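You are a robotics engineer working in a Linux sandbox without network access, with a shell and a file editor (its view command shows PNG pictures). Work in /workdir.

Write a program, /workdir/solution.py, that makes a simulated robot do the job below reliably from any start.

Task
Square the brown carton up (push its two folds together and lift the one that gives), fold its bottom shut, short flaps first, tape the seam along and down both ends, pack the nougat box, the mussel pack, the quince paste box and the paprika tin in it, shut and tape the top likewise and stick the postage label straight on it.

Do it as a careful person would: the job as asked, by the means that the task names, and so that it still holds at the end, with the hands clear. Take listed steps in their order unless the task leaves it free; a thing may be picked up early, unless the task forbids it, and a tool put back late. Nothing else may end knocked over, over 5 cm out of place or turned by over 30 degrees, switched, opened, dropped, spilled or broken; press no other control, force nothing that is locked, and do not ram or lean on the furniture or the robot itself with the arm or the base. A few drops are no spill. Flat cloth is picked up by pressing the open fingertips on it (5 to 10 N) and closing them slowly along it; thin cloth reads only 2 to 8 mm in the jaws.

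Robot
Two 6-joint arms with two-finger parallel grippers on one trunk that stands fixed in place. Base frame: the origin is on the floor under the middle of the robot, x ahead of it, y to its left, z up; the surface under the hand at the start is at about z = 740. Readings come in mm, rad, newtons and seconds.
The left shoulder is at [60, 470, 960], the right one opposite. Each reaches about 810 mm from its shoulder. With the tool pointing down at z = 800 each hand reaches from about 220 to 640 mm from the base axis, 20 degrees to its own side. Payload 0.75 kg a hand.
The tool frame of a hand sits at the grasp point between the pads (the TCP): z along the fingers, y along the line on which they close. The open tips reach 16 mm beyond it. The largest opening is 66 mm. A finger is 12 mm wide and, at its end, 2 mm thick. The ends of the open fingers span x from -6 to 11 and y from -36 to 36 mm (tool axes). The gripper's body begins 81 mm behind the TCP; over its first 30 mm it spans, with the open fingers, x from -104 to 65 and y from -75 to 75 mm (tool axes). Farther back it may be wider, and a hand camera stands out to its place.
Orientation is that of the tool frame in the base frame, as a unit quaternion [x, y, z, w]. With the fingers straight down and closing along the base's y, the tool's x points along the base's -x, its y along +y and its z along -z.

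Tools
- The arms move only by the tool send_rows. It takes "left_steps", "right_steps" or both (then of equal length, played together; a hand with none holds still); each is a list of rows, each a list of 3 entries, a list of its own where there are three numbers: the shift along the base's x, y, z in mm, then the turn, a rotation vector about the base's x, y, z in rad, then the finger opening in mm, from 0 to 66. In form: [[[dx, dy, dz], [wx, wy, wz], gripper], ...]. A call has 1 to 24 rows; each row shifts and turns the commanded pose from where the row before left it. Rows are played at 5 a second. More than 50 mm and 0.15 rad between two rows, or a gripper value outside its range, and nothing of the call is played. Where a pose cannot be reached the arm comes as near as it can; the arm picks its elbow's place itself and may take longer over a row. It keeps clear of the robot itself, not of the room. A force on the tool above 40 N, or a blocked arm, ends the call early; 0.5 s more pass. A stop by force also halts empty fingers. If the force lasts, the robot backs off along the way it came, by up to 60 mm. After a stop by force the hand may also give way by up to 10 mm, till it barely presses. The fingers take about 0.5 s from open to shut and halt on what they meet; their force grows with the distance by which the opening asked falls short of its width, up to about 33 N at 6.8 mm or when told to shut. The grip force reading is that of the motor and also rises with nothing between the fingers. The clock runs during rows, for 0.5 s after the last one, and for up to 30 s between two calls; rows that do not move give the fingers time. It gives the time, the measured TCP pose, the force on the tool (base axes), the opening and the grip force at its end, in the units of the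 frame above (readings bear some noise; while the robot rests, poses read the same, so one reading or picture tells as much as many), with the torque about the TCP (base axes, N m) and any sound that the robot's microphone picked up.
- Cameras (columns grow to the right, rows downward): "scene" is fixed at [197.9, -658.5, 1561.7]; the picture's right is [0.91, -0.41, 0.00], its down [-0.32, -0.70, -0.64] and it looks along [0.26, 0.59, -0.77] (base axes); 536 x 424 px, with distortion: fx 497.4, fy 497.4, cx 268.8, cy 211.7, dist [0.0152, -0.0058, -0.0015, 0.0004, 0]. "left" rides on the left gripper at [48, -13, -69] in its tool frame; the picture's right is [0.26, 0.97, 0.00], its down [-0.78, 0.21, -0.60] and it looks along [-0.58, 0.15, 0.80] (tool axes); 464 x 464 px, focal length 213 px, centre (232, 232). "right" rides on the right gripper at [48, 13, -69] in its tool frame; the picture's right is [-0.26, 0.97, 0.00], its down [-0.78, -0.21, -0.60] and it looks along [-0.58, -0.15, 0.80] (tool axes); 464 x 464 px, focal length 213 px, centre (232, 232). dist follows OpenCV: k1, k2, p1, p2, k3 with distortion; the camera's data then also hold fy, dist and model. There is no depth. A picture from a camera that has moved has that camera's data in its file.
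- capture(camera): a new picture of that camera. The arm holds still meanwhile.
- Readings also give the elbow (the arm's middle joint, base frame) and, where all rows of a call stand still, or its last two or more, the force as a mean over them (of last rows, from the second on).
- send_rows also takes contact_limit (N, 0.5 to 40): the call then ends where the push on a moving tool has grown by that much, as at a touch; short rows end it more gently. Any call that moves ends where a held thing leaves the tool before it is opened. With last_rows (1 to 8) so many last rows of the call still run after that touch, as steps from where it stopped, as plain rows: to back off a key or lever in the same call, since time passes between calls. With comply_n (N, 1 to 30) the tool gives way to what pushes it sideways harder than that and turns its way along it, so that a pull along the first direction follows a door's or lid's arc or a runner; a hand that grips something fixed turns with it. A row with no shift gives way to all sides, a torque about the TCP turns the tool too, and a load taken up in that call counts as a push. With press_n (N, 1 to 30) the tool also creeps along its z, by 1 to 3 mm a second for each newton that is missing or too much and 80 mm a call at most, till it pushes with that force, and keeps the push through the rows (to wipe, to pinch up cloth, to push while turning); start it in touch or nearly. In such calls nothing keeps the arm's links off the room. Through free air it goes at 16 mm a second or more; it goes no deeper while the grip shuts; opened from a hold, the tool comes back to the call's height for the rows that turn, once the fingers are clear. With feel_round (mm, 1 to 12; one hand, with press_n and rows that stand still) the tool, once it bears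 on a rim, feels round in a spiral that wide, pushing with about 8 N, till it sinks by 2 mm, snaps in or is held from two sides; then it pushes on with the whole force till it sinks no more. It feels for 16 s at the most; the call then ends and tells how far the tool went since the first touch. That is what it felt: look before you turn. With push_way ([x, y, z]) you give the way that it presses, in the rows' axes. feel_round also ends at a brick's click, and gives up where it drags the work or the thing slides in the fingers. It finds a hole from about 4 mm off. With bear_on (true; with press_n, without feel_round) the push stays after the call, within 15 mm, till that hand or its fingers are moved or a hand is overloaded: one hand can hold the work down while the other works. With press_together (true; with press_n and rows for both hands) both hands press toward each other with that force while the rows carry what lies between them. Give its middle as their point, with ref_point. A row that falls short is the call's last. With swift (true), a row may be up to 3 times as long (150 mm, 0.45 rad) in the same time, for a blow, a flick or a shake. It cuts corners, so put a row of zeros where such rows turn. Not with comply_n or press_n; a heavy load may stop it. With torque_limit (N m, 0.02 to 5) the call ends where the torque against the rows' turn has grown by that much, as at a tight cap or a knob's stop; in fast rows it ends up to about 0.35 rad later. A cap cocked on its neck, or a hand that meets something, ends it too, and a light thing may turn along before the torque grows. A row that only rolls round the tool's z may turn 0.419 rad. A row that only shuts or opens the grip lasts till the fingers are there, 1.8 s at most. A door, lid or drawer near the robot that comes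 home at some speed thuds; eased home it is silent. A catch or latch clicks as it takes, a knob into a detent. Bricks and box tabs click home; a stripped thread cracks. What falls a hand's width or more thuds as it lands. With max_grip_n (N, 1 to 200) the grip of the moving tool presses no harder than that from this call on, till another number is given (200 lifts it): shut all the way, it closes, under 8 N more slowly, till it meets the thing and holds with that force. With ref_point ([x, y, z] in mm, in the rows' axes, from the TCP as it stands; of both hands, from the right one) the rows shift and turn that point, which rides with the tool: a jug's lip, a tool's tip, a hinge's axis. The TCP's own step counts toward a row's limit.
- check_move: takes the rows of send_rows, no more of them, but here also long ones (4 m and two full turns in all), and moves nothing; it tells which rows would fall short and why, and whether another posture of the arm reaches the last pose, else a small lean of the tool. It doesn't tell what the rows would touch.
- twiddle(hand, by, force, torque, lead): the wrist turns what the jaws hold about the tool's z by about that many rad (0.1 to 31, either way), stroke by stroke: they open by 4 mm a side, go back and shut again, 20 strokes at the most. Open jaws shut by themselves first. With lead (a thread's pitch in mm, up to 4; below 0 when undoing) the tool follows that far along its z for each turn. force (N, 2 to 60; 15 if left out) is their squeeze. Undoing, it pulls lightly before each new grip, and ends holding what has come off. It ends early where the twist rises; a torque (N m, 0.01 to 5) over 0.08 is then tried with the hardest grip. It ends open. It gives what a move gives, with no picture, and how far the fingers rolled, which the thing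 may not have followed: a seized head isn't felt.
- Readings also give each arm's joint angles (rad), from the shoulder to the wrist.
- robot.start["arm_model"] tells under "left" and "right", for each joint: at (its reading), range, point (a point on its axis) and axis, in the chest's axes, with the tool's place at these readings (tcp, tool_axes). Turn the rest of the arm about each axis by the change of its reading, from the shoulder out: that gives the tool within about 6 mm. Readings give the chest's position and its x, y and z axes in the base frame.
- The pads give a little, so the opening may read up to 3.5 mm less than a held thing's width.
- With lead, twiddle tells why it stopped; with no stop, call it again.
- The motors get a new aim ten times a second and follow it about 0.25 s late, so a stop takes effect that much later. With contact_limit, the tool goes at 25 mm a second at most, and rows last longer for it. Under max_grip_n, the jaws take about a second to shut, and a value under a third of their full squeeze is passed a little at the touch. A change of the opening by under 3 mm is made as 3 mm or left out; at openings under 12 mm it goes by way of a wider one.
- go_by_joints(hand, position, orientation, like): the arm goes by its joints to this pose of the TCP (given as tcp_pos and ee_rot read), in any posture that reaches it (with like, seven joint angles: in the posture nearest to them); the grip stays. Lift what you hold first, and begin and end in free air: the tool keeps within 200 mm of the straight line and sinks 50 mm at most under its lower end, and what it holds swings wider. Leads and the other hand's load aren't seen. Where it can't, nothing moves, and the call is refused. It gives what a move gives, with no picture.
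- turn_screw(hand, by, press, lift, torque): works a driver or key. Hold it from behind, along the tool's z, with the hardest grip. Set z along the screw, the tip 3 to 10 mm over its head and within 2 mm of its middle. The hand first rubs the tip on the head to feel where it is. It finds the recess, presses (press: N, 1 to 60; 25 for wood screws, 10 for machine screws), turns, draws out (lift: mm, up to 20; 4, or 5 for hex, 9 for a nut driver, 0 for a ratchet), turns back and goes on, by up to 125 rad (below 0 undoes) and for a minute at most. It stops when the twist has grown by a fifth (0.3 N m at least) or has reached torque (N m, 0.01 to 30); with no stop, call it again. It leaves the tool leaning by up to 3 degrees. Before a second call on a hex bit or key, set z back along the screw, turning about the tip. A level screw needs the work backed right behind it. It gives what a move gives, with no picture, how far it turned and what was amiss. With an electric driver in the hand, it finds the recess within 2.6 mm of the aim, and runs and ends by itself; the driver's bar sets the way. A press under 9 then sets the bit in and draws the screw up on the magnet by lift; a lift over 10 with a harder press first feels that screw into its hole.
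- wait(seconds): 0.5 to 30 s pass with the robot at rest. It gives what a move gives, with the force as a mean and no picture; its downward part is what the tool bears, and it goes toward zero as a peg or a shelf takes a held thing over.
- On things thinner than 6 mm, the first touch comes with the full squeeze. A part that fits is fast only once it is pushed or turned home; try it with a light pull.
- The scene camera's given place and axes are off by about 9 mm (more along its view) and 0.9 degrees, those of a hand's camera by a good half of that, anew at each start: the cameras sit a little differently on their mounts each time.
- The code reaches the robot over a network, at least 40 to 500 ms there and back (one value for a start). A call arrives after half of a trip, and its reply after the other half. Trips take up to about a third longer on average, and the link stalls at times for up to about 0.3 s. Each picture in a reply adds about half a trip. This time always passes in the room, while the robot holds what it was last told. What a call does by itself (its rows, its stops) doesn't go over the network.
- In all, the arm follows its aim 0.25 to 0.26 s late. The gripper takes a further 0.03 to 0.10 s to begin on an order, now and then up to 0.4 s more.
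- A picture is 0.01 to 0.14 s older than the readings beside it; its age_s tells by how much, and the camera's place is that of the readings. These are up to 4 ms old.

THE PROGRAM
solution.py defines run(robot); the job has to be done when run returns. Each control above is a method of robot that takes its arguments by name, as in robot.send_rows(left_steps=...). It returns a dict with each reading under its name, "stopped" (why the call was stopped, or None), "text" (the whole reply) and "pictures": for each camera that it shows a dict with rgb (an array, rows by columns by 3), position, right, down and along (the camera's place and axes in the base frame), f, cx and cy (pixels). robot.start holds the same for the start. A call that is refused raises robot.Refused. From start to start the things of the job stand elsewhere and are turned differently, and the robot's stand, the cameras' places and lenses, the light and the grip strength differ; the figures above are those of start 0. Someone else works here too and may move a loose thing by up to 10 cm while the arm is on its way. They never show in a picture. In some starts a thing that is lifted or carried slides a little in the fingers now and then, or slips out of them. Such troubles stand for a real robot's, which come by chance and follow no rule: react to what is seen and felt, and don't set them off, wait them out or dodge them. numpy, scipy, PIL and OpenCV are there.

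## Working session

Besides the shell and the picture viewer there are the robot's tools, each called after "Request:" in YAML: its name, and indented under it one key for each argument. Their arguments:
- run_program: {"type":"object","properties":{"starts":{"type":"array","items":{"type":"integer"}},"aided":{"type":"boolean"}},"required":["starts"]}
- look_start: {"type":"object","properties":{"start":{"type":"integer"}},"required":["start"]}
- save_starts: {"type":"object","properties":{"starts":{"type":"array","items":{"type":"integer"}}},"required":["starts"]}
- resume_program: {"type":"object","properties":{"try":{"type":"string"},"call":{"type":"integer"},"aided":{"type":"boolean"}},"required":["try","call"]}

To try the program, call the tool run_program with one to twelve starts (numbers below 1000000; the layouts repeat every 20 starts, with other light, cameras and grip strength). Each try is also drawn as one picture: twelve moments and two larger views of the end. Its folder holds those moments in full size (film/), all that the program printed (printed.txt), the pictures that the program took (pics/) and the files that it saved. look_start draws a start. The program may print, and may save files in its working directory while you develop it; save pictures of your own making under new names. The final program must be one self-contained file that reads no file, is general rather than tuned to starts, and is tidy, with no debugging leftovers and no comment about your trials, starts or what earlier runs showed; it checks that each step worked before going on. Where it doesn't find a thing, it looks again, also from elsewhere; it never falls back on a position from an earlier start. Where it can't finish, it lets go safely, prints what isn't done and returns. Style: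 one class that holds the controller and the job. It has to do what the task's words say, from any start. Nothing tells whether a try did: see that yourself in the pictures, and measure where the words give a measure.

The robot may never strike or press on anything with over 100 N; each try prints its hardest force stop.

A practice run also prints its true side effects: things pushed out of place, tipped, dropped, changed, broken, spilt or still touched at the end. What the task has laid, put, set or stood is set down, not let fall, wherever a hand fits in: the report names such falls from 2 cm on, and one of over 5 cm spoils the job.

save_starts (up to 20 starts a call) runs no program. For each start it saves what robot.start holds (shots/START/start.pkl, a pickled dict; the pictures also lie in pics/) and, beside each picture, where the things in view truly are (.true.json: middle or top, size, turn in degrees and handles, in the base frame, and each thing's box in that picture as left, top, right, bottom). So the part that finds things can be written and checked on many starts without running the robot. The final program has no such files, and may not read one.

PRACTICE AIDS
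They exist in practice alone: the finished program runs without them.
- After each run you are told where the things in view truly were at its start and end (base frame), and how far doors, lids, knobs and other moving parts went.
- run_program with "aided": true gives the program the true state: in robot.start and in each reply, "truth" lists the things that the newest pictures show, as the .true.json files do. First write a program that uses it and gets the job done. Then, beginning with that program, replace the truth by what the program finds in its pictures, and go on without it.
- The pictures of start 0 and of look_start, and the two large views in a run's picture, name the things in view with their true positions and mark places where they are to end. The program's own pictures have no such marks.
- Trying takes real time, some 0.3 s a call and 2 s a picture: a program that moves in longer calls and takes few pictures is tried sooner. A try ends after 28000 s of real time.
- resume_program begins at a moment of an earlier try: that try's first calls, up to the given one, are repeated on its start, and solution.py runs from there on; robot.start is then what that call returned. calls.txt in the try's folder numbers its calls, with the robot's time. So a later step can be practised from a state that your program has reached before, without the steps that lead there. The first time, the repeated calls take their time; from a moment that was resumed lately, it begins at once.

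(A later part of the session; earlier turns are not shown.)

View /workdir/v/a.png

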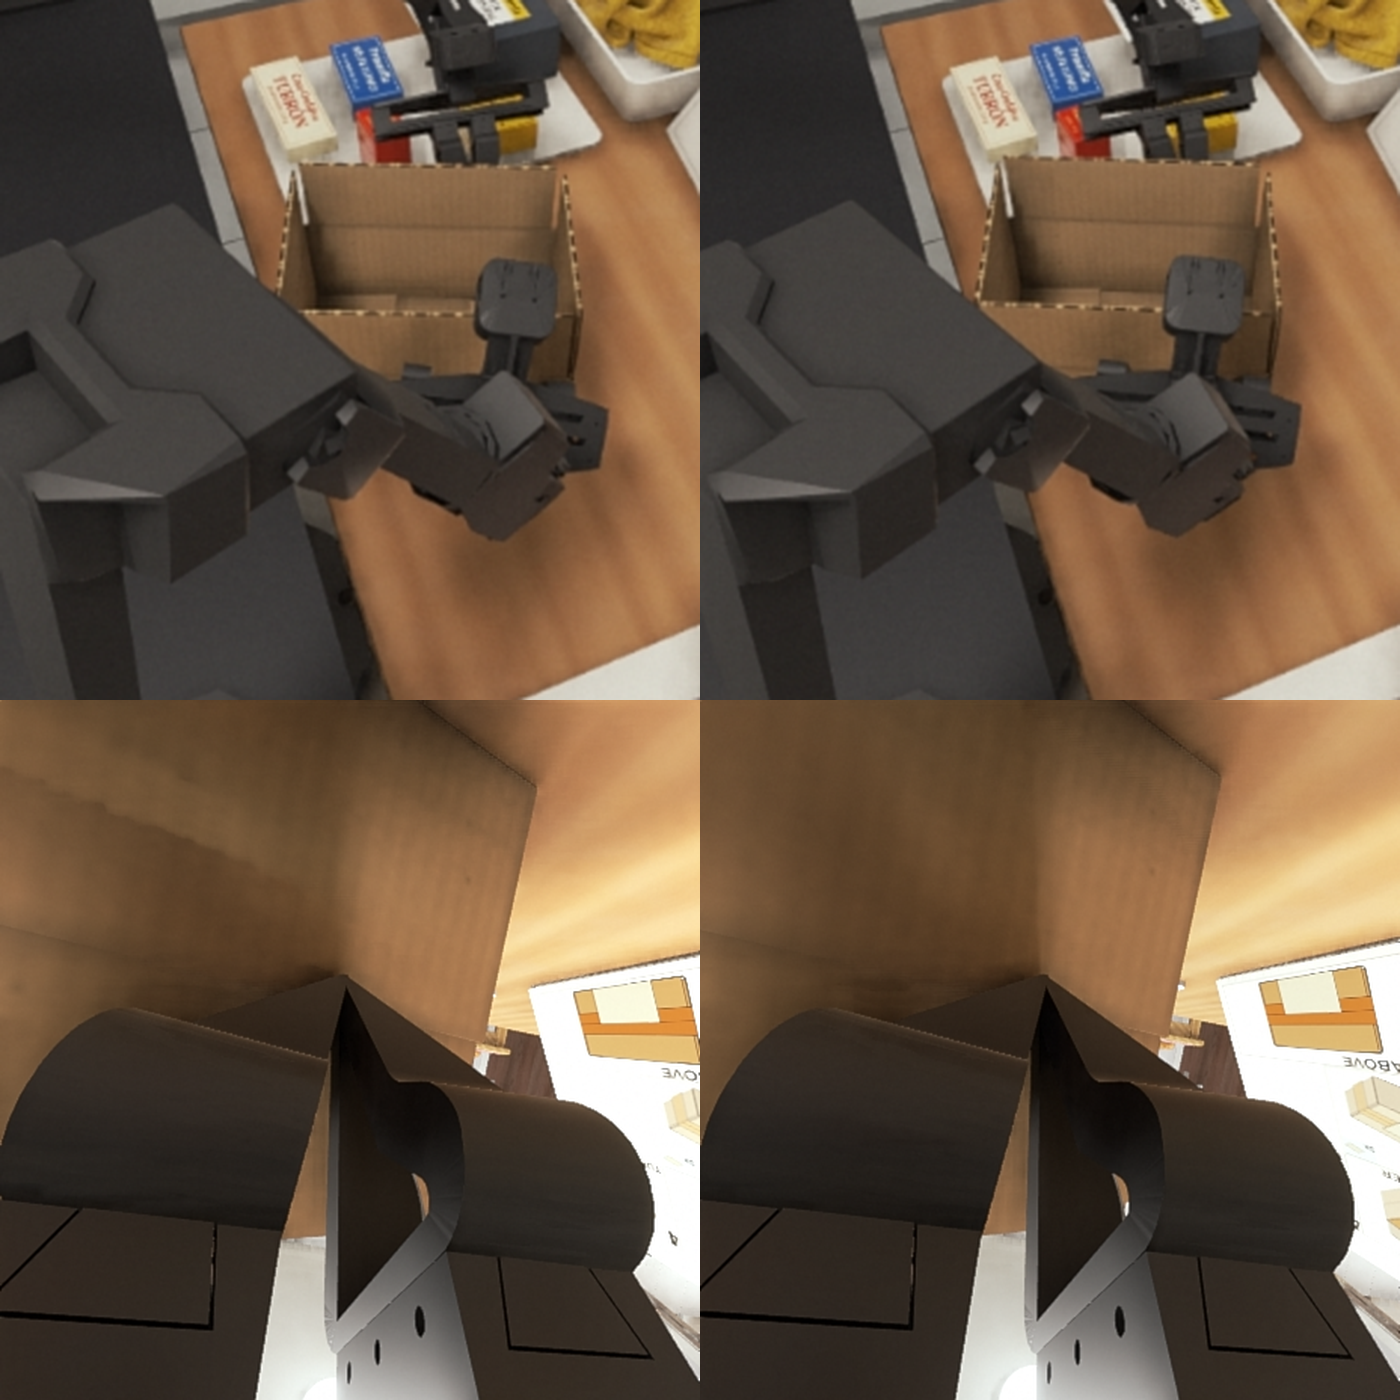

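```bash
cd /workdir; cat src/00_head.py src/10_math.py src/15_carton.py src/16_shapes.py
```

```text
"""Squares up a flat carton, shuts and tapes its bottom, packs it, seals it and labels it.

Lengths are in mm and poses are true poses in the base frame: the joint readings plus
offsets that the program finds from its own pictures.
"""
import itertools
from contextlib import suppress
from types import SimpleNamespace as Record

import cv2
import numpy as np
from scipy.sparse.csgraph import dijkstra
from scipy.spatial.transform import Rotation

X, Y, Z = np.eye(3)
SIDE = {"left": -1.0, "right": 1.0}
OTHER = {"left": "right", "right": "left"}
CAMERAS = ("left", "right", "scene")
TABLE = 740.0

# The arms.
LOW = np.array([-3.054, -1.815, 0.035, -3.054, -1.832, -3.054])
HIGH = np.array([3.054, 1.221, 3.106, 3.054, 2.199, 3.054])
UPPER_ARM, ELBOW_BEND, FOREARM, HAND = np.hypot(300, 60), np.arctan2(60, 300), 300.0, 199.7
STIFFNESS = np.array([200.0, 300.0, 300.0, 100.0, 100.0, 30.0])
JOINT_COST = np.array([1.5, 1.5, 1.2, 0.6, 0.7, 0.5])
TIP = np.array([0.0, 0.0, 16.0])
OPEN = 66.0
ANCHOR = 24.0  # the force with which one hand holds the carton down while the other tapes it

# The first look round: where each hand's camera goes, the spot of the table it looks at, and its roll.
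SURVEY = {"left": [(350, 0, 1000, 450, 200, 0), (300, 400, 1050, 400, 150, -30), (300, 0, 1000, 400, -200, -30),
                   (330, 100, 1120, 560, 0, 0), (380, 50, 1000, 400, -150, 150), (350, 50, 1000, 400, 200, 150),
                   (380, 220, 1120, 450, 100, 120), (500, 350, 1000, 450, 200, 30), (250, 100, 1000, 450, 200, 90),
                   (330, 250, 1150, 480, 150, 0)],
          "right": [(350, 0, 1000, 450, -200, 0), (400, -150, 1000, 500, 50, 30), (350, -100, 1000, 400, 100, 150),
                    (350, -150, 1000, 500, 0, -120), (250, -350, 1000, 450, -450, 120),
                    (500, -400, 1050, 400, -200, -90), (480, -300, 1000, 400, -500, -90),
                    (250, -600, 1050, 450, -500, 30), (330, -450, 1130, 500, -400, -60), (330, -200, 1130, 520, -200, 0)]}

# The carton: its inner size, its flaps and its board. Walls go front, right, back, left; ends go bottom, top.
LENGTH, WIDTH, FLAP, BOARD = 210.0, 145.0, 73.0, 3.7
FRONT, RIGHT, BACK, LEFT = range(4)
BOTTOM, TOP = range(2)
HINGE = (48.5, 45.0, 48.5, 45.0)
HALF_LONG, HALF_WIDE = LENGTH / 2 + BOARD, WIDTH / 2 + BOARD
LIKELY, SURE = 0.26, 0.33  # how well its edges show where the carton is taken to be

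# The other things: sizes, and the tones (with their spread) that they show against white.
GOODS = {"nougat box": ((135, 52, 22), "cream"), "mussel pack": ((100, 56, 28), "blue"),
         "quince paste box": ((70, 50, 36), "yellow"), "paprika tin": ((48, 38, 66), "red")}
SLOTS = {"nougat box": (-63, 0), "mussel pack": (65, 0), "quince paste box": (0, 28), "paprika tin": (0, -40)}
LABEL, FEEDER, TRAY = (114, 76), (118, 120, 75), 8.0
GUN_GRIP, ROLLER = np.array([-52.0, -18.0, -9.0]), np.array([141.5, -50.5, 0.0])
COLOURS = {"wood": ((-0.37, 0.25, 0.33), (0.4, 0.06, 0.08)), "card": ((-0.24, 0.16, 0.32), (0.4, 0.04, 0.07)),
           "white": ((0.1, 0, 0), (0.3, 0.04, 0.05)), "cream": ((0.1, 0.04, 0.09), (0.3, 0.04, 0.045)),
           "blue": ((-0.5, -0.27, -0.36), (0.6, 0.16, 0.17)), "yellow": ((-0.1, 0.11, 1.1), (0.5, 0.12, 0.45)),
           "red": ((-0.7, 0.9, 0.2), (0.6, 0.3, 0.3)), "orange": ((-0.5, 0.37, 0.72), (0.5, 0.12, 0.25)),
           "slate": ((-0.85, -0.05, -0.09), (0.4, 0.07, 0.09))}

def vec(*values):
    return np.array(values, float)


def norm(v):
    return np.linalg.norm(v, axis=-1)


def unit(v):
    v = np.asarray(v, float)
    return v / norm(v)[..., None]


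def wrap(angle, period=2 * np.pi):
    return (angle + period / 2) % period - period / 2


def turn(rotvec):
    rotvec = np.asarray(rotvec, float)
    return Rotation.from_rotvec(rotvec.reshape(-1, 3)).as_matrix().reshape(rotvec.shape + (3,))


def spin(axis, degrees):
    return turn(np.radians(degrees)[..., None] * unit(axis))


def rotvec(rot):
    return Rotation.from_matrix(rot.reshape(-1, 3, 3)).as_rotvec().reshape(rot.shape[:-1])


def heading(v):
    return np.degrees(np.arctan2(v[1], v[0]))


def frame(z, x=None, y=None):
    """The rotation with this z axis and its x (or y) axis as near as can be to the one given."""
    z = unit(z)
    x = np.cross(y, z) if x is None else np.asarray(x, float)
    x = unit(x - z * (x * z).sum(-1, keepdims=True))
    return np.stack([x, np.cross(z, x), z + 0 * x], -1)


def about(axis, angle):
    """Rotations about a coordinate axis (0, 1 or 2), for an array of angles in rad."""
    rot = np.zeros(np.shape(angle) + (3, 3))
    i, j = (axis + 1) % 3, (axis + 2) % 3
    rot[..., axis, axis] = 1
    rot[..., i, i] = rot[..., j, j] = np.cos(angle)
    rot[..., j, i] = np.sin(angle)
    rot[..., i, j] = -rot[..., j, i]
    return rot


def shoulder(hand):
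    return vec(60, -470 * SIDE[hand], 960)


def links(hand, q):
    """Elbow, wrist, TCP and tool rotation for joint angles q (any number of them at once)."""
    s = SIDE[hand]
    base = about(2, s * q[..., 0])
    elbow = shoulder(hand) + UPPER_ARM * (base @ about(1, q[..., 1] + ELBOW_BEND))[..., 2]
    fore = base @ about(1, q[..., 1] + q[..., 2])
    wrist = elbow + FOREARM * fore[..., 2]
    rot = fore @ about(2, s * q[..., 3]) @ about(1, q[..., 4]) @ about(2, s * q[..., 5])
    return elbow, wrist, wrist + HAND * rot[..., 2], rot


def forward(hand, q):
    return links(hand, q)[2:]


def inverse(hand, pos, rot, flipped=False):
    """Joint angles for tool poses, NaN where the pose is too far."""
    s = SIDE[hand]
    w = pos - HAND * rot[..., 2] - shoulder(hand)
    cos = ((w * w).sum(-1) - UPPER_ARM ** 2 - FOREARM ** 2) / (2 * UPPER_ARM * FOREARM)
    bend = np.arccos(np.clip(cos, -1, 1))
    q1 = np.arctan2(w[..., 1], w[..., 0])
    q2 = (np.arctan2(np.hypot(w[..., 0], w[..., 1]), w[..., 2]) - ELBOW_BEND
          - np.arctan2(FOREARM * np.sin(bend), UPPER_ARM + FOREARM * np.cos(bend)))
    q3 = bend + ELBOW_BEND
    m = np.swapaxes(about(2, q1) @ about(1, q2 + q3), -1, -2) @ rot
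    q4 = wrap(s * np.arctan2(m[..., 1, 2], m[..., 0, 2]) + np.pi * flipped)
    q5 = np.arccos(np.clip(m[..., 2, 2], -1, 1)) * (-1 if flipped else 1)
    q6 = wrap(s * np.arctan2(m[..., 2, 1], -m[..., 2, 0]) + np.pi * flipped)
    q = np.stack([s * q1, q2, q3, q4, q5, q6], -1)
    return np.where(np.abs(cos)[..., None] <= 1, q, np.nan)


def joint_drag(hand, q):
    """How far each joint sags under the arm's weight, and how far its friction makes it trail (rad)."""
    elbow, wrist, _, rot = links(hand, q)
    lever = 0.35 * elbow + 0.65 * wrist + 32 * rot[:, 2] - shoulder(hand)
    weight = np.hypot(lever[0], lever[1]) / 400
    return vec(0, 26 * weight, 4, 0, 1, 0) / 1000, vec(3.6, 7.5 + 13 * weight, 7.2, 3.6, 4.5, 4.3) / 1000


def joint_give(hand, q, force, point):
    """How far the joints give when a point of the tool (in its own frame) pushes with a force."""
    pos, rot = forward(hand, np.vstack([q, q + 1e-5 * np.eye(6)]))
    places = pos + rot @ point
    return (places[1:] - places[0]) @ force / 1e-2 / STIFFNESS


def between(start, end, count):
    """Poses after start up to end, in count even steps."""
    part = np.arange(1, count + 1)[:, None] / count
    swing = rotvec(end[1] @ start[1].T)
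    return start[0] + part * (end[0] - start[0]), turn(part * swing) @ start[1]


def stacked(path):
    """Turns a list of waypoints, each with the poses of all options, into poses [option, waypoint]."""
    return [np.stack(column, 1) for column in zip(*path)]


def box(centre, size, rot=None, corner=0.0):
    """A box whose edges along its z are rounded by corner."""
    return Record(centre=np.array(centre, float), half=np.array(size, float) / 2,
                  rot=np.eye(3) if rot is None else rot, corner=corner)


def box_distance(b, points):
    def outside(s, t):
        return np.hypot(np.maximum(s, 0), np.maximum(t, 0)) + np.minimum(np.maximum(s, t), 0)

    d = np.abs((points - b.centre) @ b.rot) - b.half
    return outside(outside(d[..., 0] + b.corner, d[..., 1] + b.corner) - b.corner, d[..., 2])


def gun_boxes(pos, rot):
    """The tape gun's roll, handle and head; its x points from the handle to the roller."""
    parts = {"gun roll": ((35, 9, 0), (108, 108, 58), 54), "gun handle": ((-87, -18, -3), (134, 24, 34), 0),
             "gun head": ((112, -30, 0), (84, 66, 58), 20)}
    return {name: box(pos + rot @ vec(*at), size, rot, corner) for name, (at, size, corner) in parts.items()}


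def fill(b, radius):
    """Balls (x, y, z, radius) that roughly fill a box."""
    radius = min(radius, max(b.half.min(), 5.0))
    spans = np.maximum(b.half - radius, 0)
    axes = [np.linspace(-s, s, int(np.ceil(s / radius * 1.2)) + 1) for s in spans]
    points = np.array(list(itertools.product(*axes))) @ b.rot.T + b.centre
    return np.column_stack([points, np.full(len(points), radius)])


def apart(centres, radii, theirs, their_radii):
    """How far sets of balls stay from one other set."""
    flat = centres.reshape(-1, 3)
    near = ((theirs > flat.min(0) - 140) & (theirs < flat.max(0) + 140)).all(-1)
    theirs = theirs[near]
    square = (centres ** 2).sum(-1)[..., None] - 2 * centres @ theirs.T + (theirs ** 2).sum(-1)
    return (np.sqrt(np.maximum(square, 0)) - radii[:, None] - their_radii[near]).min((-1, -2), initial=100)


def hand_balls(hand, opening):
    """Balls that fill the fingers, and balls that fill the rest of the hand, in the tool frame."""
    fingers, body = [], []
    for side in (-1, 1):
        for z in (15, 6, -4, -15, -27, -40):
            radius, half = 1 + (16 - z) * 0.197, 5 + (16 - z) * 0.41
            fingers += [(x * (half - radius), side * (opening / 2 + radius), z, radius) for x in (-1, 0, 1)]
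        body += [(x, side * (opening / 2 + 12), -64, 14) for x in (-9, 9)]
        body += [(-95, side * 15, -107, 10), (-95, side * 15, -133, 10)]
    body += [(x, y, -91, 12) for x in (-24, 14) for y in np.linspace(-64, 64, 7)]
    body += [(x, 13 * SIDE[hand], -84, 16) for x in (34, 51)]
    body += [(x, 0, -120, 25) for x in (-45, -78)]
    body += [(0, 0, z, 35) for z in (-120, -155, -190, -220)]
    return np.array(fingers, float), np.array(body, float)


def tilted(tilt, azimuth):
    """The direction that leans from straight down by tilt toward azimuth (degrees)."""
    t, a = np.radians(np.broadcast_arrays(tilt, azimuth))
    return np.stack([np.sin(t) * np.cos(a), np.sin(t) * np.sin(a), -np.cos(t)], -1)


def grid(*axes):
    return [values.ravel() for values in np.meshgrid(*axes, indexing="ij")]


def changed(record, **changes):
    return Record(**{**vars(record), **changes})


def picked(record, which):
    """Some of the entries of a record of arrays."""
    return Record(**{key: values[which] for key, values in vars(record).items()})


def wall(carton, index):
    """A wall's inner middle, its direction round the carton, its outward normal and its length.

    The carton's x runs along the front wall and its y from the bottom to the top; its angle is
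    that of the fold between the front and the left wall, near 0 when flat and 90 when square.
    """
    u, axis, n = carton.rot.T
    e = u * np.cos(np.radians(carton.angle)) + n * np.sin(np.radians(carton.angle))
    along, middle, length = [(u, -e * WIDTH, LENGTH), (e, u * LENGTH, WIDTH),
                             (-u, e * WIDTH, LENGTH), (-e, -u * LENGTH, WIDTH)][index]
    return Record(middle=carton.pos + middle / 2, along=along, out=np.cross(axis, along), length=length)


def flap(carton, end, index, angle=None):
    """The root of a flap's inner face, the way from there to its edge and its outward normal, folded in by angle."""
    w, up = wall(carton, index), carton.rot[:, 1] * (2 * end - 1)
    angle = np.radians(carton.flaps[end, index] if angle is None else angle)
    way, out = up * np.cos(angle) - w.out * np.sin(angle), w.out * np.cos(angle) + up * np.sin(angle)
    return Record(hinge=w.middle + HINGE[index] * up + BOARD / 2 * (w.out - out), along=w.along, length=w.length - 4,
                  way=way, out=out)


def carton_boxes(carton):
    boxes = {}
    for index in range(4):
        w = wall(carton, index)
        boxes[f"carton wall {index}"] = box(w.middle + w.out * BOARD / 2, (w.length, 2 * HINGE[index], BOARD),
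                                            frame(w.out, x=w.along))
        for end in (BOTTOM, TOP):
            f = flap(carton, end, index)
            boxes[f"carton flap {end}{index}"] = box(f.hinge + f.way * FLAP / 2 + f.out * BOARD / 2,
                                                     (f.length, FLAP, BOARD), frame(f.out, x=f.along))
    return boxes


def carton_points(carton):
    """Points along the rims of a carton's panels."""
    rim = np.array([(x, y, 0) for x in np.linspace(-1, 1, 7) for y in (-1, 1)] + [(-1, 0, 0), (1, 0, 0)])
    return np.vstack([b.centre + rim * b.half @ b.rot.T for b in carton_boxes(carton).values()])


def turned(carton, rot, centre=None):
    """The carton turned about its middle, or about another point."""
    centre = carton.pos if centre is None else centre
    return changed(carton, pos=centre + rot @ (carton.pos - centre), rot=rot @ carton.rot)


def set_on(carton, height):
    """The carton with its lowest point at a height."""
    lowest = min(b.centre[2] - np.abs(b.rot[2]) @ b.half for b in carton_boxes(carton).values())
    return changed(carton, pos=carton.pos + (height - lowest) * Z)


def tipped(carton):
    """The ways in which a carton may lie once it has tipped over one of its lower edges."""
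    ways = []
    for way in (sign * axis for axis in carton.rot.T if abs(axis[2]) < 0.5 for sign in (1, -1)):
        reach = ((carton_points(carton) - carton.pos) @ way).max()
        edge = carton.pos * [1, 1, 0] + reach * way + carton_points(carton)[:, 2].min() * Z
        ways.append(turned(carton, spin(np.cross(Z, way), 90), edge))
    return ways


def put_at(carton, x, y, yaw):
    """The carton moved over the table, with its long walls along yaw or the reverse, whichever is nearer."""
    rot = spin(Z, wrap(yaw - heading(carton.rot[:, 0]), 180)) @ carton.rot
    return changed(carton, pos=vec(x, y, carton.pos[2]), rot=rot)


def on_the_way(start, end, part):
    return changed(turned(start, turn(part * rotvec(end.rot @ start.rot.T))), pos=start.pos + part * (end.pos - start.pos))


def folded(carton, end, angles):
    """The carton with some flaps of one end at other angles."""
    flaps = carton.flaps.copy()
    flaps[end, list(angles)] = list(angles.values())
    return changed(carton, flaps=flaps)


def upper_end(carton):
    return TOP if carton.rot[2, 1] > 0 else BOTTOM


def lid(carton):
    """The middle of a standing carton's upper face, the seam's way ahead, and the way to its left."""
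    ahead = carton.rot[:, 0] * np.sign(carton.rot[0, 0])
    return carton.pos + Z * (HINGE[FRONT] + BOARD / 2), ahead, np.cross(Z, ahead)


def top_spots(carton):
    """Places on the upper face of a flat or a shut carton that bear a fingertip."""
    up = np.argmax(np.abs(carton.rot[2]))
    half = vec(165, 108, BOARD) if carton.angle < 20 else vec(HALF_LONG, HINGE[FRONT] + BOARD / 2, HALF_WIDE)
    half[np.arange(3) != up] -= 20 * (carton.angle >= 20)
    parts = np.insert(np.column_stack(grid(*[np.linspace(-1, 1, 5)] * 2)), up, np.sign(carton.rot[2, up]), axis=1)
    return carton.pos + parts * half @ carton.rot.T


def long_sides(carton):
    """The long wall on each hand's side."""
    left = FRONT if wall(carton, FRONT).out @ lid(carton)[2] > 0 else BACK
    return {"left": left, "right": 2 - left}


def tool_options(tilts, azimuths):
    """Tool rotations that lean toward azimuths, either way up, with the tilt, azimuth and roll of each."""
    tilt, azimuth, roll = grid(tilts, azimuths, [0, 180])
    return frame(tilted(tilt, azimuth), x=-Z) @ spin(Z, roll), tilt, azimuth, roll


def touching(point, normal, rot, gap=0.0):
    """The TCP where the fingertips touch a face at point."""
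    corners = np.array([(x, y * (gap / 2 + 2), 0) for x in (-6, 7) for y in (-1, 1)])
    return point - rot @ TIP + normal * np.max(-(normal @ rot) @ corners.T, -1)[..., None]


def crowding(hand, pos, rot, carton):
    """The cost of tool poses at which the hand, but for its fingers, comes near a carton."""
    body = hand_balls(hand, 0)[1]
    centres = pos[..., None, :] + body[:, :3] @ np.swapaxes(rot, -1, -2)
    room = np.min([(box_distance(b, centres) - body[:, 3]).min(-1) for b in carton_boxes(carton).values()], 0)
    return np.where(room > 2, np.maximum(12 - room, 0) / 4, np.inf)


def on_flap(f, side, rot, reach=52.0):
    """The TCP where shut fingers meet a flap's outer (side 1) or inner face, with their tips or their flank."""
    normal, fingers = side * f.out, rot[..., 2]
    slope = np.minimum(np.arctan2(-fingers @ normal, -fingers @ f.way) - np.radians(22), 0)[..., None]
    edge = f.hinge + f.out * BOARD * (side > 0) + FLAP * f.way
    return touching(edge - (FLAP - reach) * (f.way * np.cos(slope) + normal * np.sin(slope)), normal, rot)


def astride(f, skew, roll):
    """Tool rotations with the fingers on both sides of a flap, skewed in its plane."""
    skew = np.radians(skew)[:, None]
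    return frame(f.along * np.sin(skew) - f.way * np.cos(skew), y=f.out) @ spin(Z, roll)


def box_grips(size, pitches, offsets, rolls=(0,), skews=(0,)):
    """Tool poses, in the axes of a box that stands on its origin, that take it by its long sides; and their cost.

    Fingers that come rolled or skewed turn the box as they shut: held is the pose that is likely afterward.
    """
    pitch, offset, roll, skew, flip = grid(pitches, offsets, rolls, skews, [0, 180])
    slope = np.radians(np.abs(roll))
    height = np.minimum(size[2] - max(13, size[2] / 3) + 6 * np.abs(np.sin(np.radians(pitch))),
                        size[2] - 7 - (size[1] / 2 + 8) * np.tan(slope))
    tips = np.outer(offset, X) + np.outer(height, Z)
    rot, held = (spin(Z, flip + part * skew) @ spin(X, part * roll) @ spin(Y, pitch) @ frame(-Z, x=-X) for part in (1, 0.4))
    cost = np.abs(pitch) / 15 + np.abs(offset) / 12 + np.abs(roll) / 5 + np.abs(skew) / 6
    return picked(Record(pos=tips - rot @ TIP, rot=rot, held_pos=tips - held @ TIP, held_rot=held, cost=cost),
                  height > OPEN / 2 * np.sin(slope))


def gun_hold():
    """How the tool is turned in the gun's own axes while it holds the handle."""
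    return frame(tilted(45, 0), x=X)


def gun_load():
    return np.vstack([fill(b, 20) for b in gun_boxes(-GUN_GRIP @ gun_hold(), gun_hold().T).values()])


def gun_pose(carton, along, above, lean):
    """The tool pose that has the gun's roller at a place over the seam, with the gun leaning back by lean."""
    top, ahead, left = lid(carton)
    rot = spin(-left, float(lean)) @ np.column_stack([-Z, ahead, -left])
    return top + along * ahead + above * Z + rot @ (GUN_GRIP - ROLLER), rot @ gun_hold()

def solid(size, colour, step=9.0):
    """The shape of a box that stands on its origin."""
    b = box((0, 0, size[2] / 2), size)
    xs, ys = (np.linspace(6 - half, half - 6, count) for half, count in zip(b.half, (5, 3)))
    return Record(boxes=[b], edges=box_edges(b, step), spots=spots(colour, xs, ys, size[2]))


def sides_up(size, colour):
    """The shapes of a box on each of the sides on which it may come to rest."""
    return [solid((*sorted(np.delete(size, up), reverse=True), size[up]), colour) for up in range(3) if size[up] < 80]


def gun_shape():
    """The tape gun on its side, with its origin at the height of its middle."""
    boxes = gun_boxes(np.zeros(3), np.eye(3))
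    rim = [ring((35, 9, 27), 54), ring((35, 9, 27), 38)]
    marks = [spots("red", [-140, -110, -80, -50], [-18], 14), spots("red", [15, 55], [-11, 29], 29),
             spots("orange", [-11, 81], [9], 29), spots("orange", [35], [-37, 55], 29)]
    return Record(boxes=[box((35, 9, 0), (76, 76, 52)), boxes["gun handle"]], spots=np.vstack(marks),
                  edges=np.vstack(rim + [box_edges(boxes["gun handle"])]))


def label_shape(ground="slate"):
    """The label on a ground of some colour; its x points from the free end to the yellow band."""
    band = strokes([(40, -38, 0)], [(40, 38, 0)])
    marks = [spots("white", [-50, -15, 15], [-34, 34], 0), spots("yellow", [48], [-33, 0, 33], 0),
             spots(ground, [0, 65], [-48, 48], 0)]
    return Record(boxes=[], edges=np.vstack([box_edges(box((0, 0, 0), LABEL + (0,)), 6), band]), spots=np.vstack(marks))


def flat_shape():
    """The flat carton; its x points from the fold at the short upper wall to the other fold."""
    long, wide, top = (LENGTH + WIDTH) / 2, HINGE[0] + FLAP, 2 * BOARD
    slots = strokes([(WIDTH - long, s * HINGE[0], top) for s in (-1, 1)], [(WIDTH - long, s * wide, top) for s in (-1, 1)], 4)
    return Record(boxes=[], edges=np.vstack([box_edges(box((0, 0, top), (2 * long, 2 * wide, 0)), 12), slots]),
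                  spots=spots("card", np.linspace(-160, 160, 5), [-105, 0, 105], top))


def tray_shape(size, inside=None):
    """A white board or basin on the wooden table, by its upper rim."""
    edges = box_edges(box((0, 0, size[2]), (size[0], size[1], 0)), 14)
    rim = edges[::3]
    outward = np.abs(rim[:, [4, 3, 5]]) * np.sign(rim[:, :3])
    marks = [np.hstack([rim[:, :3] + outward * by, np.tile(np.ravel(COLOURS[colour]), (len(rim), 1))])
             for colour, by in ((("white", -6), ("wood", 12)) if inside is None else (("white", -5),))]
    if inside:
        marks.append(spots(inside, [-30, 0, 30], [-40, 0, 40], size[2] - 10))
    return Record(boxes=[], edges=edges, spots=np.vstack(marks))


def leaflet_box(place):
    """The leaflet that leans back from its lower edge at place."""
    rot = spin(Z, place[3]) @ spin(Y, -60.5)
    return box(place[:3] + rot @ vec(152, 0, -10), (304, 423, 20), rot)


def leaflet_shape():
    b = leaflet_box(np.zeros(4))
    marks = spots("white", [12, 150], [-200, -100, 0, 100, 200], 0)
    marks[:, :3] = marks[:, :3] @ b.rot.T
    return Record(boxes=[], edges=box_edges(box(b.rot[:, 0] * 152, (304, 423, 0), b.rot), 14), spots=marks)


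def table_edge_shape():
    return Record(boxes=[], edges=strokes([(0, -400, 0)], [(0, 400, 0)], 20),
                  spots=spots("wood", [10], np.linspace(-400, 400, 15), 0))
```

```bash
cd /workdir; cat src/20_motion.py
```

```text
class Packer:
    """The arms' controller, the eyes and the job."""

    def __init__(self, robot):
        self.robot = robot
        self.now = robot.start
        self.rng = np.random.default_rng(0)
        self.offset = {h: np.zeros(6) for h in SIDE}
        self.grip = {h: OPEN for h in SIDE}
        self.load = {h: np.zeros((0, 4)) for h in SIDE}
        self.point = {h: TIP for h in SIDE}
        self.aim, self.slip, self.trim, self.push, self.sent = {}, {}, {}, {}, {}
        for hand in SIDE:
            self.restart(hand)
        self.table, self.table_edge = TABLE, 0.0
        self.world = {"stand": box((0, 0, 730), (350, 1400, 200))}
        self.errors = {camera: np.zeros(12) for camera in CAMERAS}
        self.mount, self.white, self.things, self.held, self.homes = {}, {}, {}, {}, {}
        self.troubles = RuntimeError, robot.Refused
        self.carton, self.doubted, self.taped, self.sealed = None, None, set(), set()
        self.passed, self.inside = [], {}
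        self.heard = ""

    # ------------------------------------------------------------------ readings

    def call(self, name, **arguments):
        reply = getattr(self.robot, name)(**arguments)
        if "t" in reply:
            self.now = reply
            self.heard += str(reply.get("heard", ""))
        return reply

    def reading(self, hand):
        """The joint angles as read, freed of their noise by the steadier reading of the tool's pose."""
        rough = np.delete(np.array(self.now[hand + "_joint angles"], float), 2)
        fine = inverse(hand, *self.read_pose(hand), rough[4] < 0)
        return fine if np.abs(fine - rough).max() < 0.02 else rough

    def read_pose(self, hand):
        return (np.array(self.now[hand + "_tcp_pos"], float),
                Rotation.from_quat(self.now[hand + "_ee_rot"]).as_matrix())

    def joints(self, hand):
        return self.reading(hand) + self.offset[hand]

    def pose(self, hand):
        """Where the tool is."""
        return forward(hand, self.joints(hand))

    def goal(self, hand):
        """Where the tool was last told to be."""
        return forward(hand, self.aim[hand] + self.offset[hand])

    def tip(self, hand):
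        """Where the point that the hand works with is."""
        pos, rot = self.pose(hand)
        return pos + rot @ self.point[hand]

    def gap(self, hand):
        return self.now[hand + "_finger_gap"]

    def pushing(self):
        return tuple(hand for hand in SIDE if self.push[hand].any())

    def restart(self, hand):
        """Takes the arm to be told to stay where it is, as it is after a stop."""
        self.aim[hand] = self.reading(hand)
        self.slip[hand], self.trim[hand], self.push[hand] = np.zeros(6), np.zeros(6), np.zeros(3)
        self.sent[hand] = forward(hand, self.aim[hand] - joint_drag(hand, self.aim[hand])[0])

    # ------------------------------------------------------------------ moving

    def command(self, hand, q):
        """Aims at true joint angles q and gives the angles to command for them."""
        aim = q - self.offset[hand]
        step = aim - self.aim[hand]
        sag, friction = joint_drag(hand, aim)
        self.slip[hand] = np.clip(self.slip[hand] + step / 0.001, -1, 1)
        self.trim[hand] = self.trim[hand] * np.exp(-np.abs(step) / 0.25)
        self.aim[hand] = aim
        give = joint_give(hand, q, self.push[hand], self.point[hand]) if self.push[hand].any() else 0
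        return aim - sag + self.slip[hand] * friction + self.trim[hand] + give

    def follow(self, paths, grips=None, pushes=None, **options):
        """Plays joint paths (one row each entry) of one or both hands.

        On the way, the force that a hand pushes with changes evenly to the one in pushes, and stays.
        """
        self.grip.update(grips or {})
        rows = {hand: [] for hand in paths}
        count = max(map(len, paths.values()))
        for i in range(count):
            for hand, force in (pushes or {}).items():
                self.push[hand] = self.push[hand] + (force - self.push[hand]) / (count - i)
            poses = {h: forward(h, self.command(h, path[min(i, len(path) - 1)])) for h, path in paths.items()}
            size = max(max(norm(pos - self.sent[h][0]) / 49, norm(rotvec(rot @ self.sent[h][1].T)) / 0.147)
                       for h, (pos, rot) in poses.items())
            for hand, pose in poses.items():
                for pos, rot in zip(*between(self.sent[hand], pose, int(size) + 1)):
                    shift = np.round(pos - self.sent[hand][0], 1)
                    swing = np.round(rotvec(rot @ self.sent[hand][1].T), 3)
                    self.sent[hand] = self.sent[hand][0] + shift, turn(swing) @ self.sent[hand][1]
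                    rows[hand].append([shift.tolist(), swing.tolist(), float(self.grip[hand])])
        for first in range(0, len(rows[hand]), 24):
            reply = self.call("send_rows", **{h + "_steps": r[first:first + 24] for h, r in rows.items()}, **options)
            short = [h for h in paths if any(key.startswith(h + " hand out of reach") for key in reply)]
            if reply["stopped"] or short:
                for hand in SIDE if reply["stopped"] else paths:
                    self.restart(hand)
                raise RuntimeError(reply["stopped"] or f"the {short[0]} hand fell short")

    def solve(self, hand, pos, rot):
        """The joint path for a row of tool poses, in the wrist's present posture."""
        path = inverse(hand, np.asarray(pos, float), rot, self.aim[hand][4] + self.offset[hand][4] < 0)
        if np.isnan(path).any():
            raise RuntimeError(f"the {hand} hand cannot reach")
        return path

    def glide(self, ways, step=25.0, **options):
        """Moves hands in step with each other along straight lines through their lists of poses."""
        last, paths = {hand: self.goal(hand) for hand in ways}, {hand: [] for hand in ways}
        for poses in zip(*ways.values()):
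            poses = dict(zip(ways, poses))
            count = max(max(norm(pos - last[h][0]) / step, norm(rotvec(rot @ last[h][1].T)) / 0.1, 1)
                        for h, (pos, rot) in poses.items())
            for hand, pose in poses.items():
                paths[hand] += list(self.solve(hand, *between(last[hand], pose, int(np.ceil(count - 1e-6)))))
            last = poses
        self.follow(paths, **options)

    def trace(self, strokes, marks, step=25.0, **options):
        """Moves hands through some waypoints of their strokes."""
        self.glide({s.hand: [(s.pos[j], s.rot[j]) for j in marks] for s in strokes}, step, **options)

    def shift(self, hand, *moves, step=25.0, **options):
        pos, rot = self.goal(hand)
        self.glide({hand: [(pos + move, rot) for move in np.cumsum(moves, 0)]}, step, **options)

    def press(self, pushes, rows=4):
        """Changes the forces that hands push with where they are."""
        self.follow({h: [self.aim[h] + self.offset[h]] * rows for h in pushes}, pushes=pushes)

    def set_grip(self, hand, opening, rows=3, **options):
        self.follow({hand: [self.aim[hand] + self.offset[hand]] * rows}, {hand: opening}, **options)

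    def settle(self, *hands, tolerance=2.0):
        """Nudges hands in free air until they stand where they were told to."""
        for _ in range(3):
            paths = {}
            for hand in hands:
                if norm(self.pose(hand)[0] - self.goal(hand)[0]) > tolerance:
                    error = self.reading(hand) - self.aim[hand]
                    error = np.where(np.abs(error) > vec(1.5, 1.5, 2, 4, 4, 6) / 1000, np.clip(error, -0.04, 0.04), 0)
                    way = np.where(error == 0, self.slip[hand], -np.sign(error))
                    # A joint that must turn back is led short, so that it does not overshoot.
                    short = 0.2 * (way - self.slip[hand]) * joint_drag(hand, self.aim[hand])[1]
                    self.trim[hand], self.slip[hand] = self.trim[hand] - error - short, way
                    paths[hand] = [self.aim[hand] + self.offset[hand]] * 2
            if not paths:
                return
            self.follow(paths)

    # ------------------------------------------------------------------ planning

    def balls(self, hand, q, opening=None):
        """Centres and radii of balls that fill the arm, and how many of them (the first) may touch things."""
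        fingers, body = hand_balls(hand, self.grip[hand] if opening is None else opening)
        local = np.vstack([self.load[hand], fingers, body])
        elbow, wrist, pos, rot = links(hand, q)
        part = np.linspace(0, 0.85, 6)[:, None]
        centres = np.concatenate([pos[..., None, :] + local[:, :3] @ np.swapaxes(rot, -1, -2),
                                  elbow[..., None, :] + part * (wrist - elbow)[..., None, :]], -2)
        return centres, np.r_[local[:, 3], np.full(6, 38.0)], len(local) - len(body)

    def clearance(self, hand, q, opening=None, touch=(), ignore=(), other=None):
        """How far the arm stays from everything at each of the joint vectors q.

        The fingers and what they hold may meet the things named in touch. The other arm is taken
        to stand at the joint angles other, or where it is.
        """
        centres, radii, soft = self.balls(hand, q, opening)
        lowest, highest = centres.reshape(-1, 3).min(0) - 100, centres.reshape(-1, 3).max(0) + 100
        room = np.full(q.shape[:-1], 60.0)
        for name, b in self.world.items():
            span = np.abs(b.rot) @ b.half
            if name.startswith(tuple(ignore)) or (b.centre + span < lowest).any() or (b.centre - span > highest).any():
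                continue
            first = soft if name.startswith(tuple(touch)) else 0
            room = np.minimum(room, (box_distance(b, centres[..., first:, :]) - radii[first:]).min(-1))
        if "arm" not in ignore:
            theirs, their_radii, _ = self.balls(OTHER[hand], self.joints(OTHER[hand]) if other is None else other)
            room = np.minimum(room, apart(centres, radii, theirs, their_radii) - 10)
        return room

    def choose(self, hand, pos, rot, cost=0.0, want=20.0, least=3.0, leap=(), opening=OPEN, touch=(), ignore=(),
               beside=None):
        """Picks the best of several strokes, given as poses [option, waypoint].

        Gives a record with the option's index, its poses, its joint angles and its strain (lower is
        better). From the waypoints in leap, the arm will travel to the next by any way. Meanwhile,
        the other hand may go through the stroke beside.
        """
        pos, rot = np.broadcast_arrays(np.asarray(pos, float)[..., None], rot)
        pos = pos[..., 0]
        count = len(pos)
        q = np.concatenate([inverse(hand, pos, rot, flipped) for flipped in (False, True)])
        read = q - self.offset[hand]
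        slack = np.minimum(read - LOW, HIGH - read).min((-1, -2))
        slack = np.minimum(slack, q[..., 2].min(-1) - ELBOW_BEND - 0.38)
        slack = np.minimum(slack, np.abs(read[..., 4]).min(-1) - 0.15)
        steps = np.abs(np.diff(q, axis=1))
        jump = np.delete(steps, list(leap), 1).max((-1, -2), initial=0)
        way_there = 0.3 * np.abs(q[:, 0] - self.joints(hand)) @ JOINT_COST
        score = (np.tile(cost + np.zeros(count), 2) + 10 * np.maximum(0.3 - slack, 0) + way_there
                 + 0.3 * steps[:, list(leap)].sum(1) @ JOINT_COST)
        order = [i for i in np.argsort(score) if slack[i] > 0.05 and jump[i] < 1.2 and score[i] < np.inf][:1200]
        best = None
        for first in range(0, len(order), 24):
            some = np.array(order[first:first + 24])
            if best and score[some[0]] > best.score:
                break
            room = self.clearance(hand, q[some], opening, touch, ignore + ("arm",)).min(-1)
            if beside and room.max() > least:
                mine, theirs = self.balls(hand, q[some], opening), self.balls(beside.hand, beside.q, beside.opening)
                for j in range(0, len(beside.q), len(beside.q) // 6 + 1):
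                    room = np.minimum(room, apart(mine[0][:, j], mine[1], theirs[0][j], theirs[1]) - 5)
            total = np.where(room > least, score[some] + 0.4 * np.maximum(want - room, 0), np.inf)
            k = np.argmin(total)
            if total[k] < (best.score if best else np.inf):
                index = some[k] % count
                best = Record(hand=hand, index=index, q=q[some[k]], pos=pos[index].copy(), rot=rot[index],
                              score=total[k], strain=total[k] - way_there[some[k]], opening=opening)
        if not best:
            raise RuntimeError(f"the {hand} hand cannot get there")
        return best

    def route(self, hand, start, end, margin=25.0, **contact):
        """Joint waypoints from start to end that keep clear of everything, by a margin if they can."""
        ends = np.array([start, end])
        end_points = forward(hand, ends)[0]
        end_room = np.minimum(self.clearance(hand, ends, **contact), 0.8 * margin) - 3

        def clear(q):
            away = norm(forward(hand, q)[0][:, None] - end_points) + 60 * norm((q[:, None] - ends)[..., 3:])
            return self.clearance(hand, q, **contact) > np.minimum(end_room + margin * away / 125, margin).min(-1)

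        def passable(a, b):
            return clear(np.linspace(a, b, int(np.abs(b - a) @ JOINT_COST / 0.07) + 3)).all()

        if passable(start, end):
            return [end]
        nodes = [start, end]
        for q in ends:
            pos, rot = forward(hand, q)
            ways = [Z, -rot[:, 2], unit(Z - rot[:, 2] + 1e-6), unit(shoulder(hand) + 400 * Z - pos)]
            lifted = pos + np.array([way * far for way in ways for far in (40, 90, 160, 250)])
            nodes += list(inverse(hand, lifted, np.broadcast_to(rot, (len(lifted), 3, 3)), q[4] < 0))
        nodes = np.array([q for q in nodes if not np.isnan(q).any()])
        for spread in (0.15, 0.3, 0.5):
            a, b = (nodes[self.rng.integers(len(nodes), size=90)] for _ in range(2))
            mixed = a + self.rng.random((90, 1)) * (b - a) + self.rng.normal(0, spread, (90, 6))
            mixed[:, 1] -= self.rng.random(90) * 2 * spread
            extra = np.vstack([nodes[2:], mixed])
            read = extra - self.offset[hand]
            extra = extra[((read > LOW + 0.08) & (read < HIGH - 0.08)).all(-1) & (extra[:, 2] > 0.4)]
            nodes = np.vstack([ends, extra[clear(extra)]])
            length = norm((nodes[:, None] - nodes) * JOINT_COST) + 0.15
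            length[0, 1] = length[1, 0] = np.inf
            passed = set()
            for _ in range(150):
                far, before = dijkstra(length + 0.15 * length ** 2, indices=1, return_predecessors=True)
                if np.isinf(far[0]):
                    break
                chain = [0]
                while chain[-1] != 1:
                    chain.append(before[chain[-1]])
                for i, j in zip(chain, chain[1:]):
                    if (i, j) not in passed and not passable(nodes[i], nodes[j]):
                        length[i, j] = length[j, i] = np.inf
                        break
                    passed.add((i, j))
                else:
                    return list(nodes[chain[1:]])
        if margin > 8:
            return self.route(hand, start, end, margin / 2, **contact)
        raise RuntimeError(f"no clear way for the {hand} arm")

    def by_joints(self, hand, q, depth=0):
        """One straight move in joint space, for where rows would meet the wrist's singularity."""
        before = self.aim[hand], self.slip[hand], self.trim[hand]
        command = self.command(hand, q)
        pos, rot = forward(hand, command)
        try:
            reply = self.call("go_by_joints", hand=hand, position=pos.tolist(), like=np.insert(command, 2, 0).tolist(),
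                              orientation=Rotation.from_matrix(rot).as_quat().tolist())
        except self.robot.Refused as refusal:
            self.aim[hand], self.slip[hand], self.trim[hand] = before
            if depth == 3:
                raise RuntimeError(str(refusal)) from refusal
            middle = (self.aim[hand] + self.offset[hand] + q) / 2
            if abs(middle[4]) < 0.15:
                middle[4] = np.copysign(0.15, middle[4])
            self.by_joints(hand, middle, depth + 1)
            self.by_joints(hand, q, depth + 1)
            return
        self.sent[hand] = pos, rot
        if reply["stopped"]:
            for h in SIDE:
                self.restart(h)
            raise RuntimeError(reply["stopped"])

    def pass_through(self, hand, waypoints, grips, pace):
        last, path = self.aim[hand] + self.offset[hand], []
        for q in waypoints:
            wrist = vec(last[4], q[4]) - self.offset[hand][4]
            if wrist[0] * wrist[1] < 0 or np.abs(wrist).min() < 0.14:
                if path:
                    self.follow({hand: path}, grips)
                self.by_joints(hand, q)
                path = []
            else:
                pos, rot = forward(hand, np.linspace(last, q, 11))
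                rows = max(norm(np.diff(pos, axis=0)).max() * 10 / 45, np.abs(q - last).max() / 0.16,
                           norm(rotvec(rot[1:] @ np.swapaxes(rot[:-1], 1, 2))).max() * 10 / 0.135)
                path += list(np.linspace(last, q, int(rows / pace) + 2)[1:])
            last = q
        self.follow({hand: path + [last]}, grips)
        if np.abs(self.joints(hand) - last).max() > 0.1:
            self.restart(hand)
            raise RuntimeError(f"the {hand} arm did not arrive")

    def travel(self, hand, end, grip=None, pace=1.0):
        """Takes the arm through free air to the joint angles end."""
        grip = self.grip[hand] if grip is None else grip
        if grip != self.grip[hand] and self.clearance(hand, self.joints(hand), OPEN) < 5:
            self.travel(hand, end, None, pace)
            self.set_grip(hand, grip)
            return
        for tries_left in (2, 1, 0):
            waypoints = self.route(hand, self.aim[hand] + self.offset[hand], end, opening=max(grip, self.grip[hand]))
            try:
                self.pass_through(hand, waypoints, {hand: grip}, pace)
                return
            except RuntimeError:
                if not tries_left or (hand in self.held and self.gap(hand) < 10):
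                    raise

    def rest(self, hand):
        self.travel(hand, inverse(hand, vec(280, -520 * SIDE[hand], 1050), frame(-Z, x=-X)))

    def begin(self, *strokes, busy=(), pace=1.0):
        """Takes hands to the starts of their strokes; an arm that is in the way, and not busy, makes room."""
        for stroke in strokes:
            other = OTHER[stroke.hand]
            way = stroke.q if len(strokes) == 1 else stroke.q[:1]
            if other not in busy and self.clearance(stroke.hand, way, ignore=tuple(self.world)).min() < 25:
                self.rest(other)
            self.travel(stroke.hand, stroke.q[0], None if stroke.hand in self.held else stroke.opening, pace)
            busy += (stroke.hand,)
```

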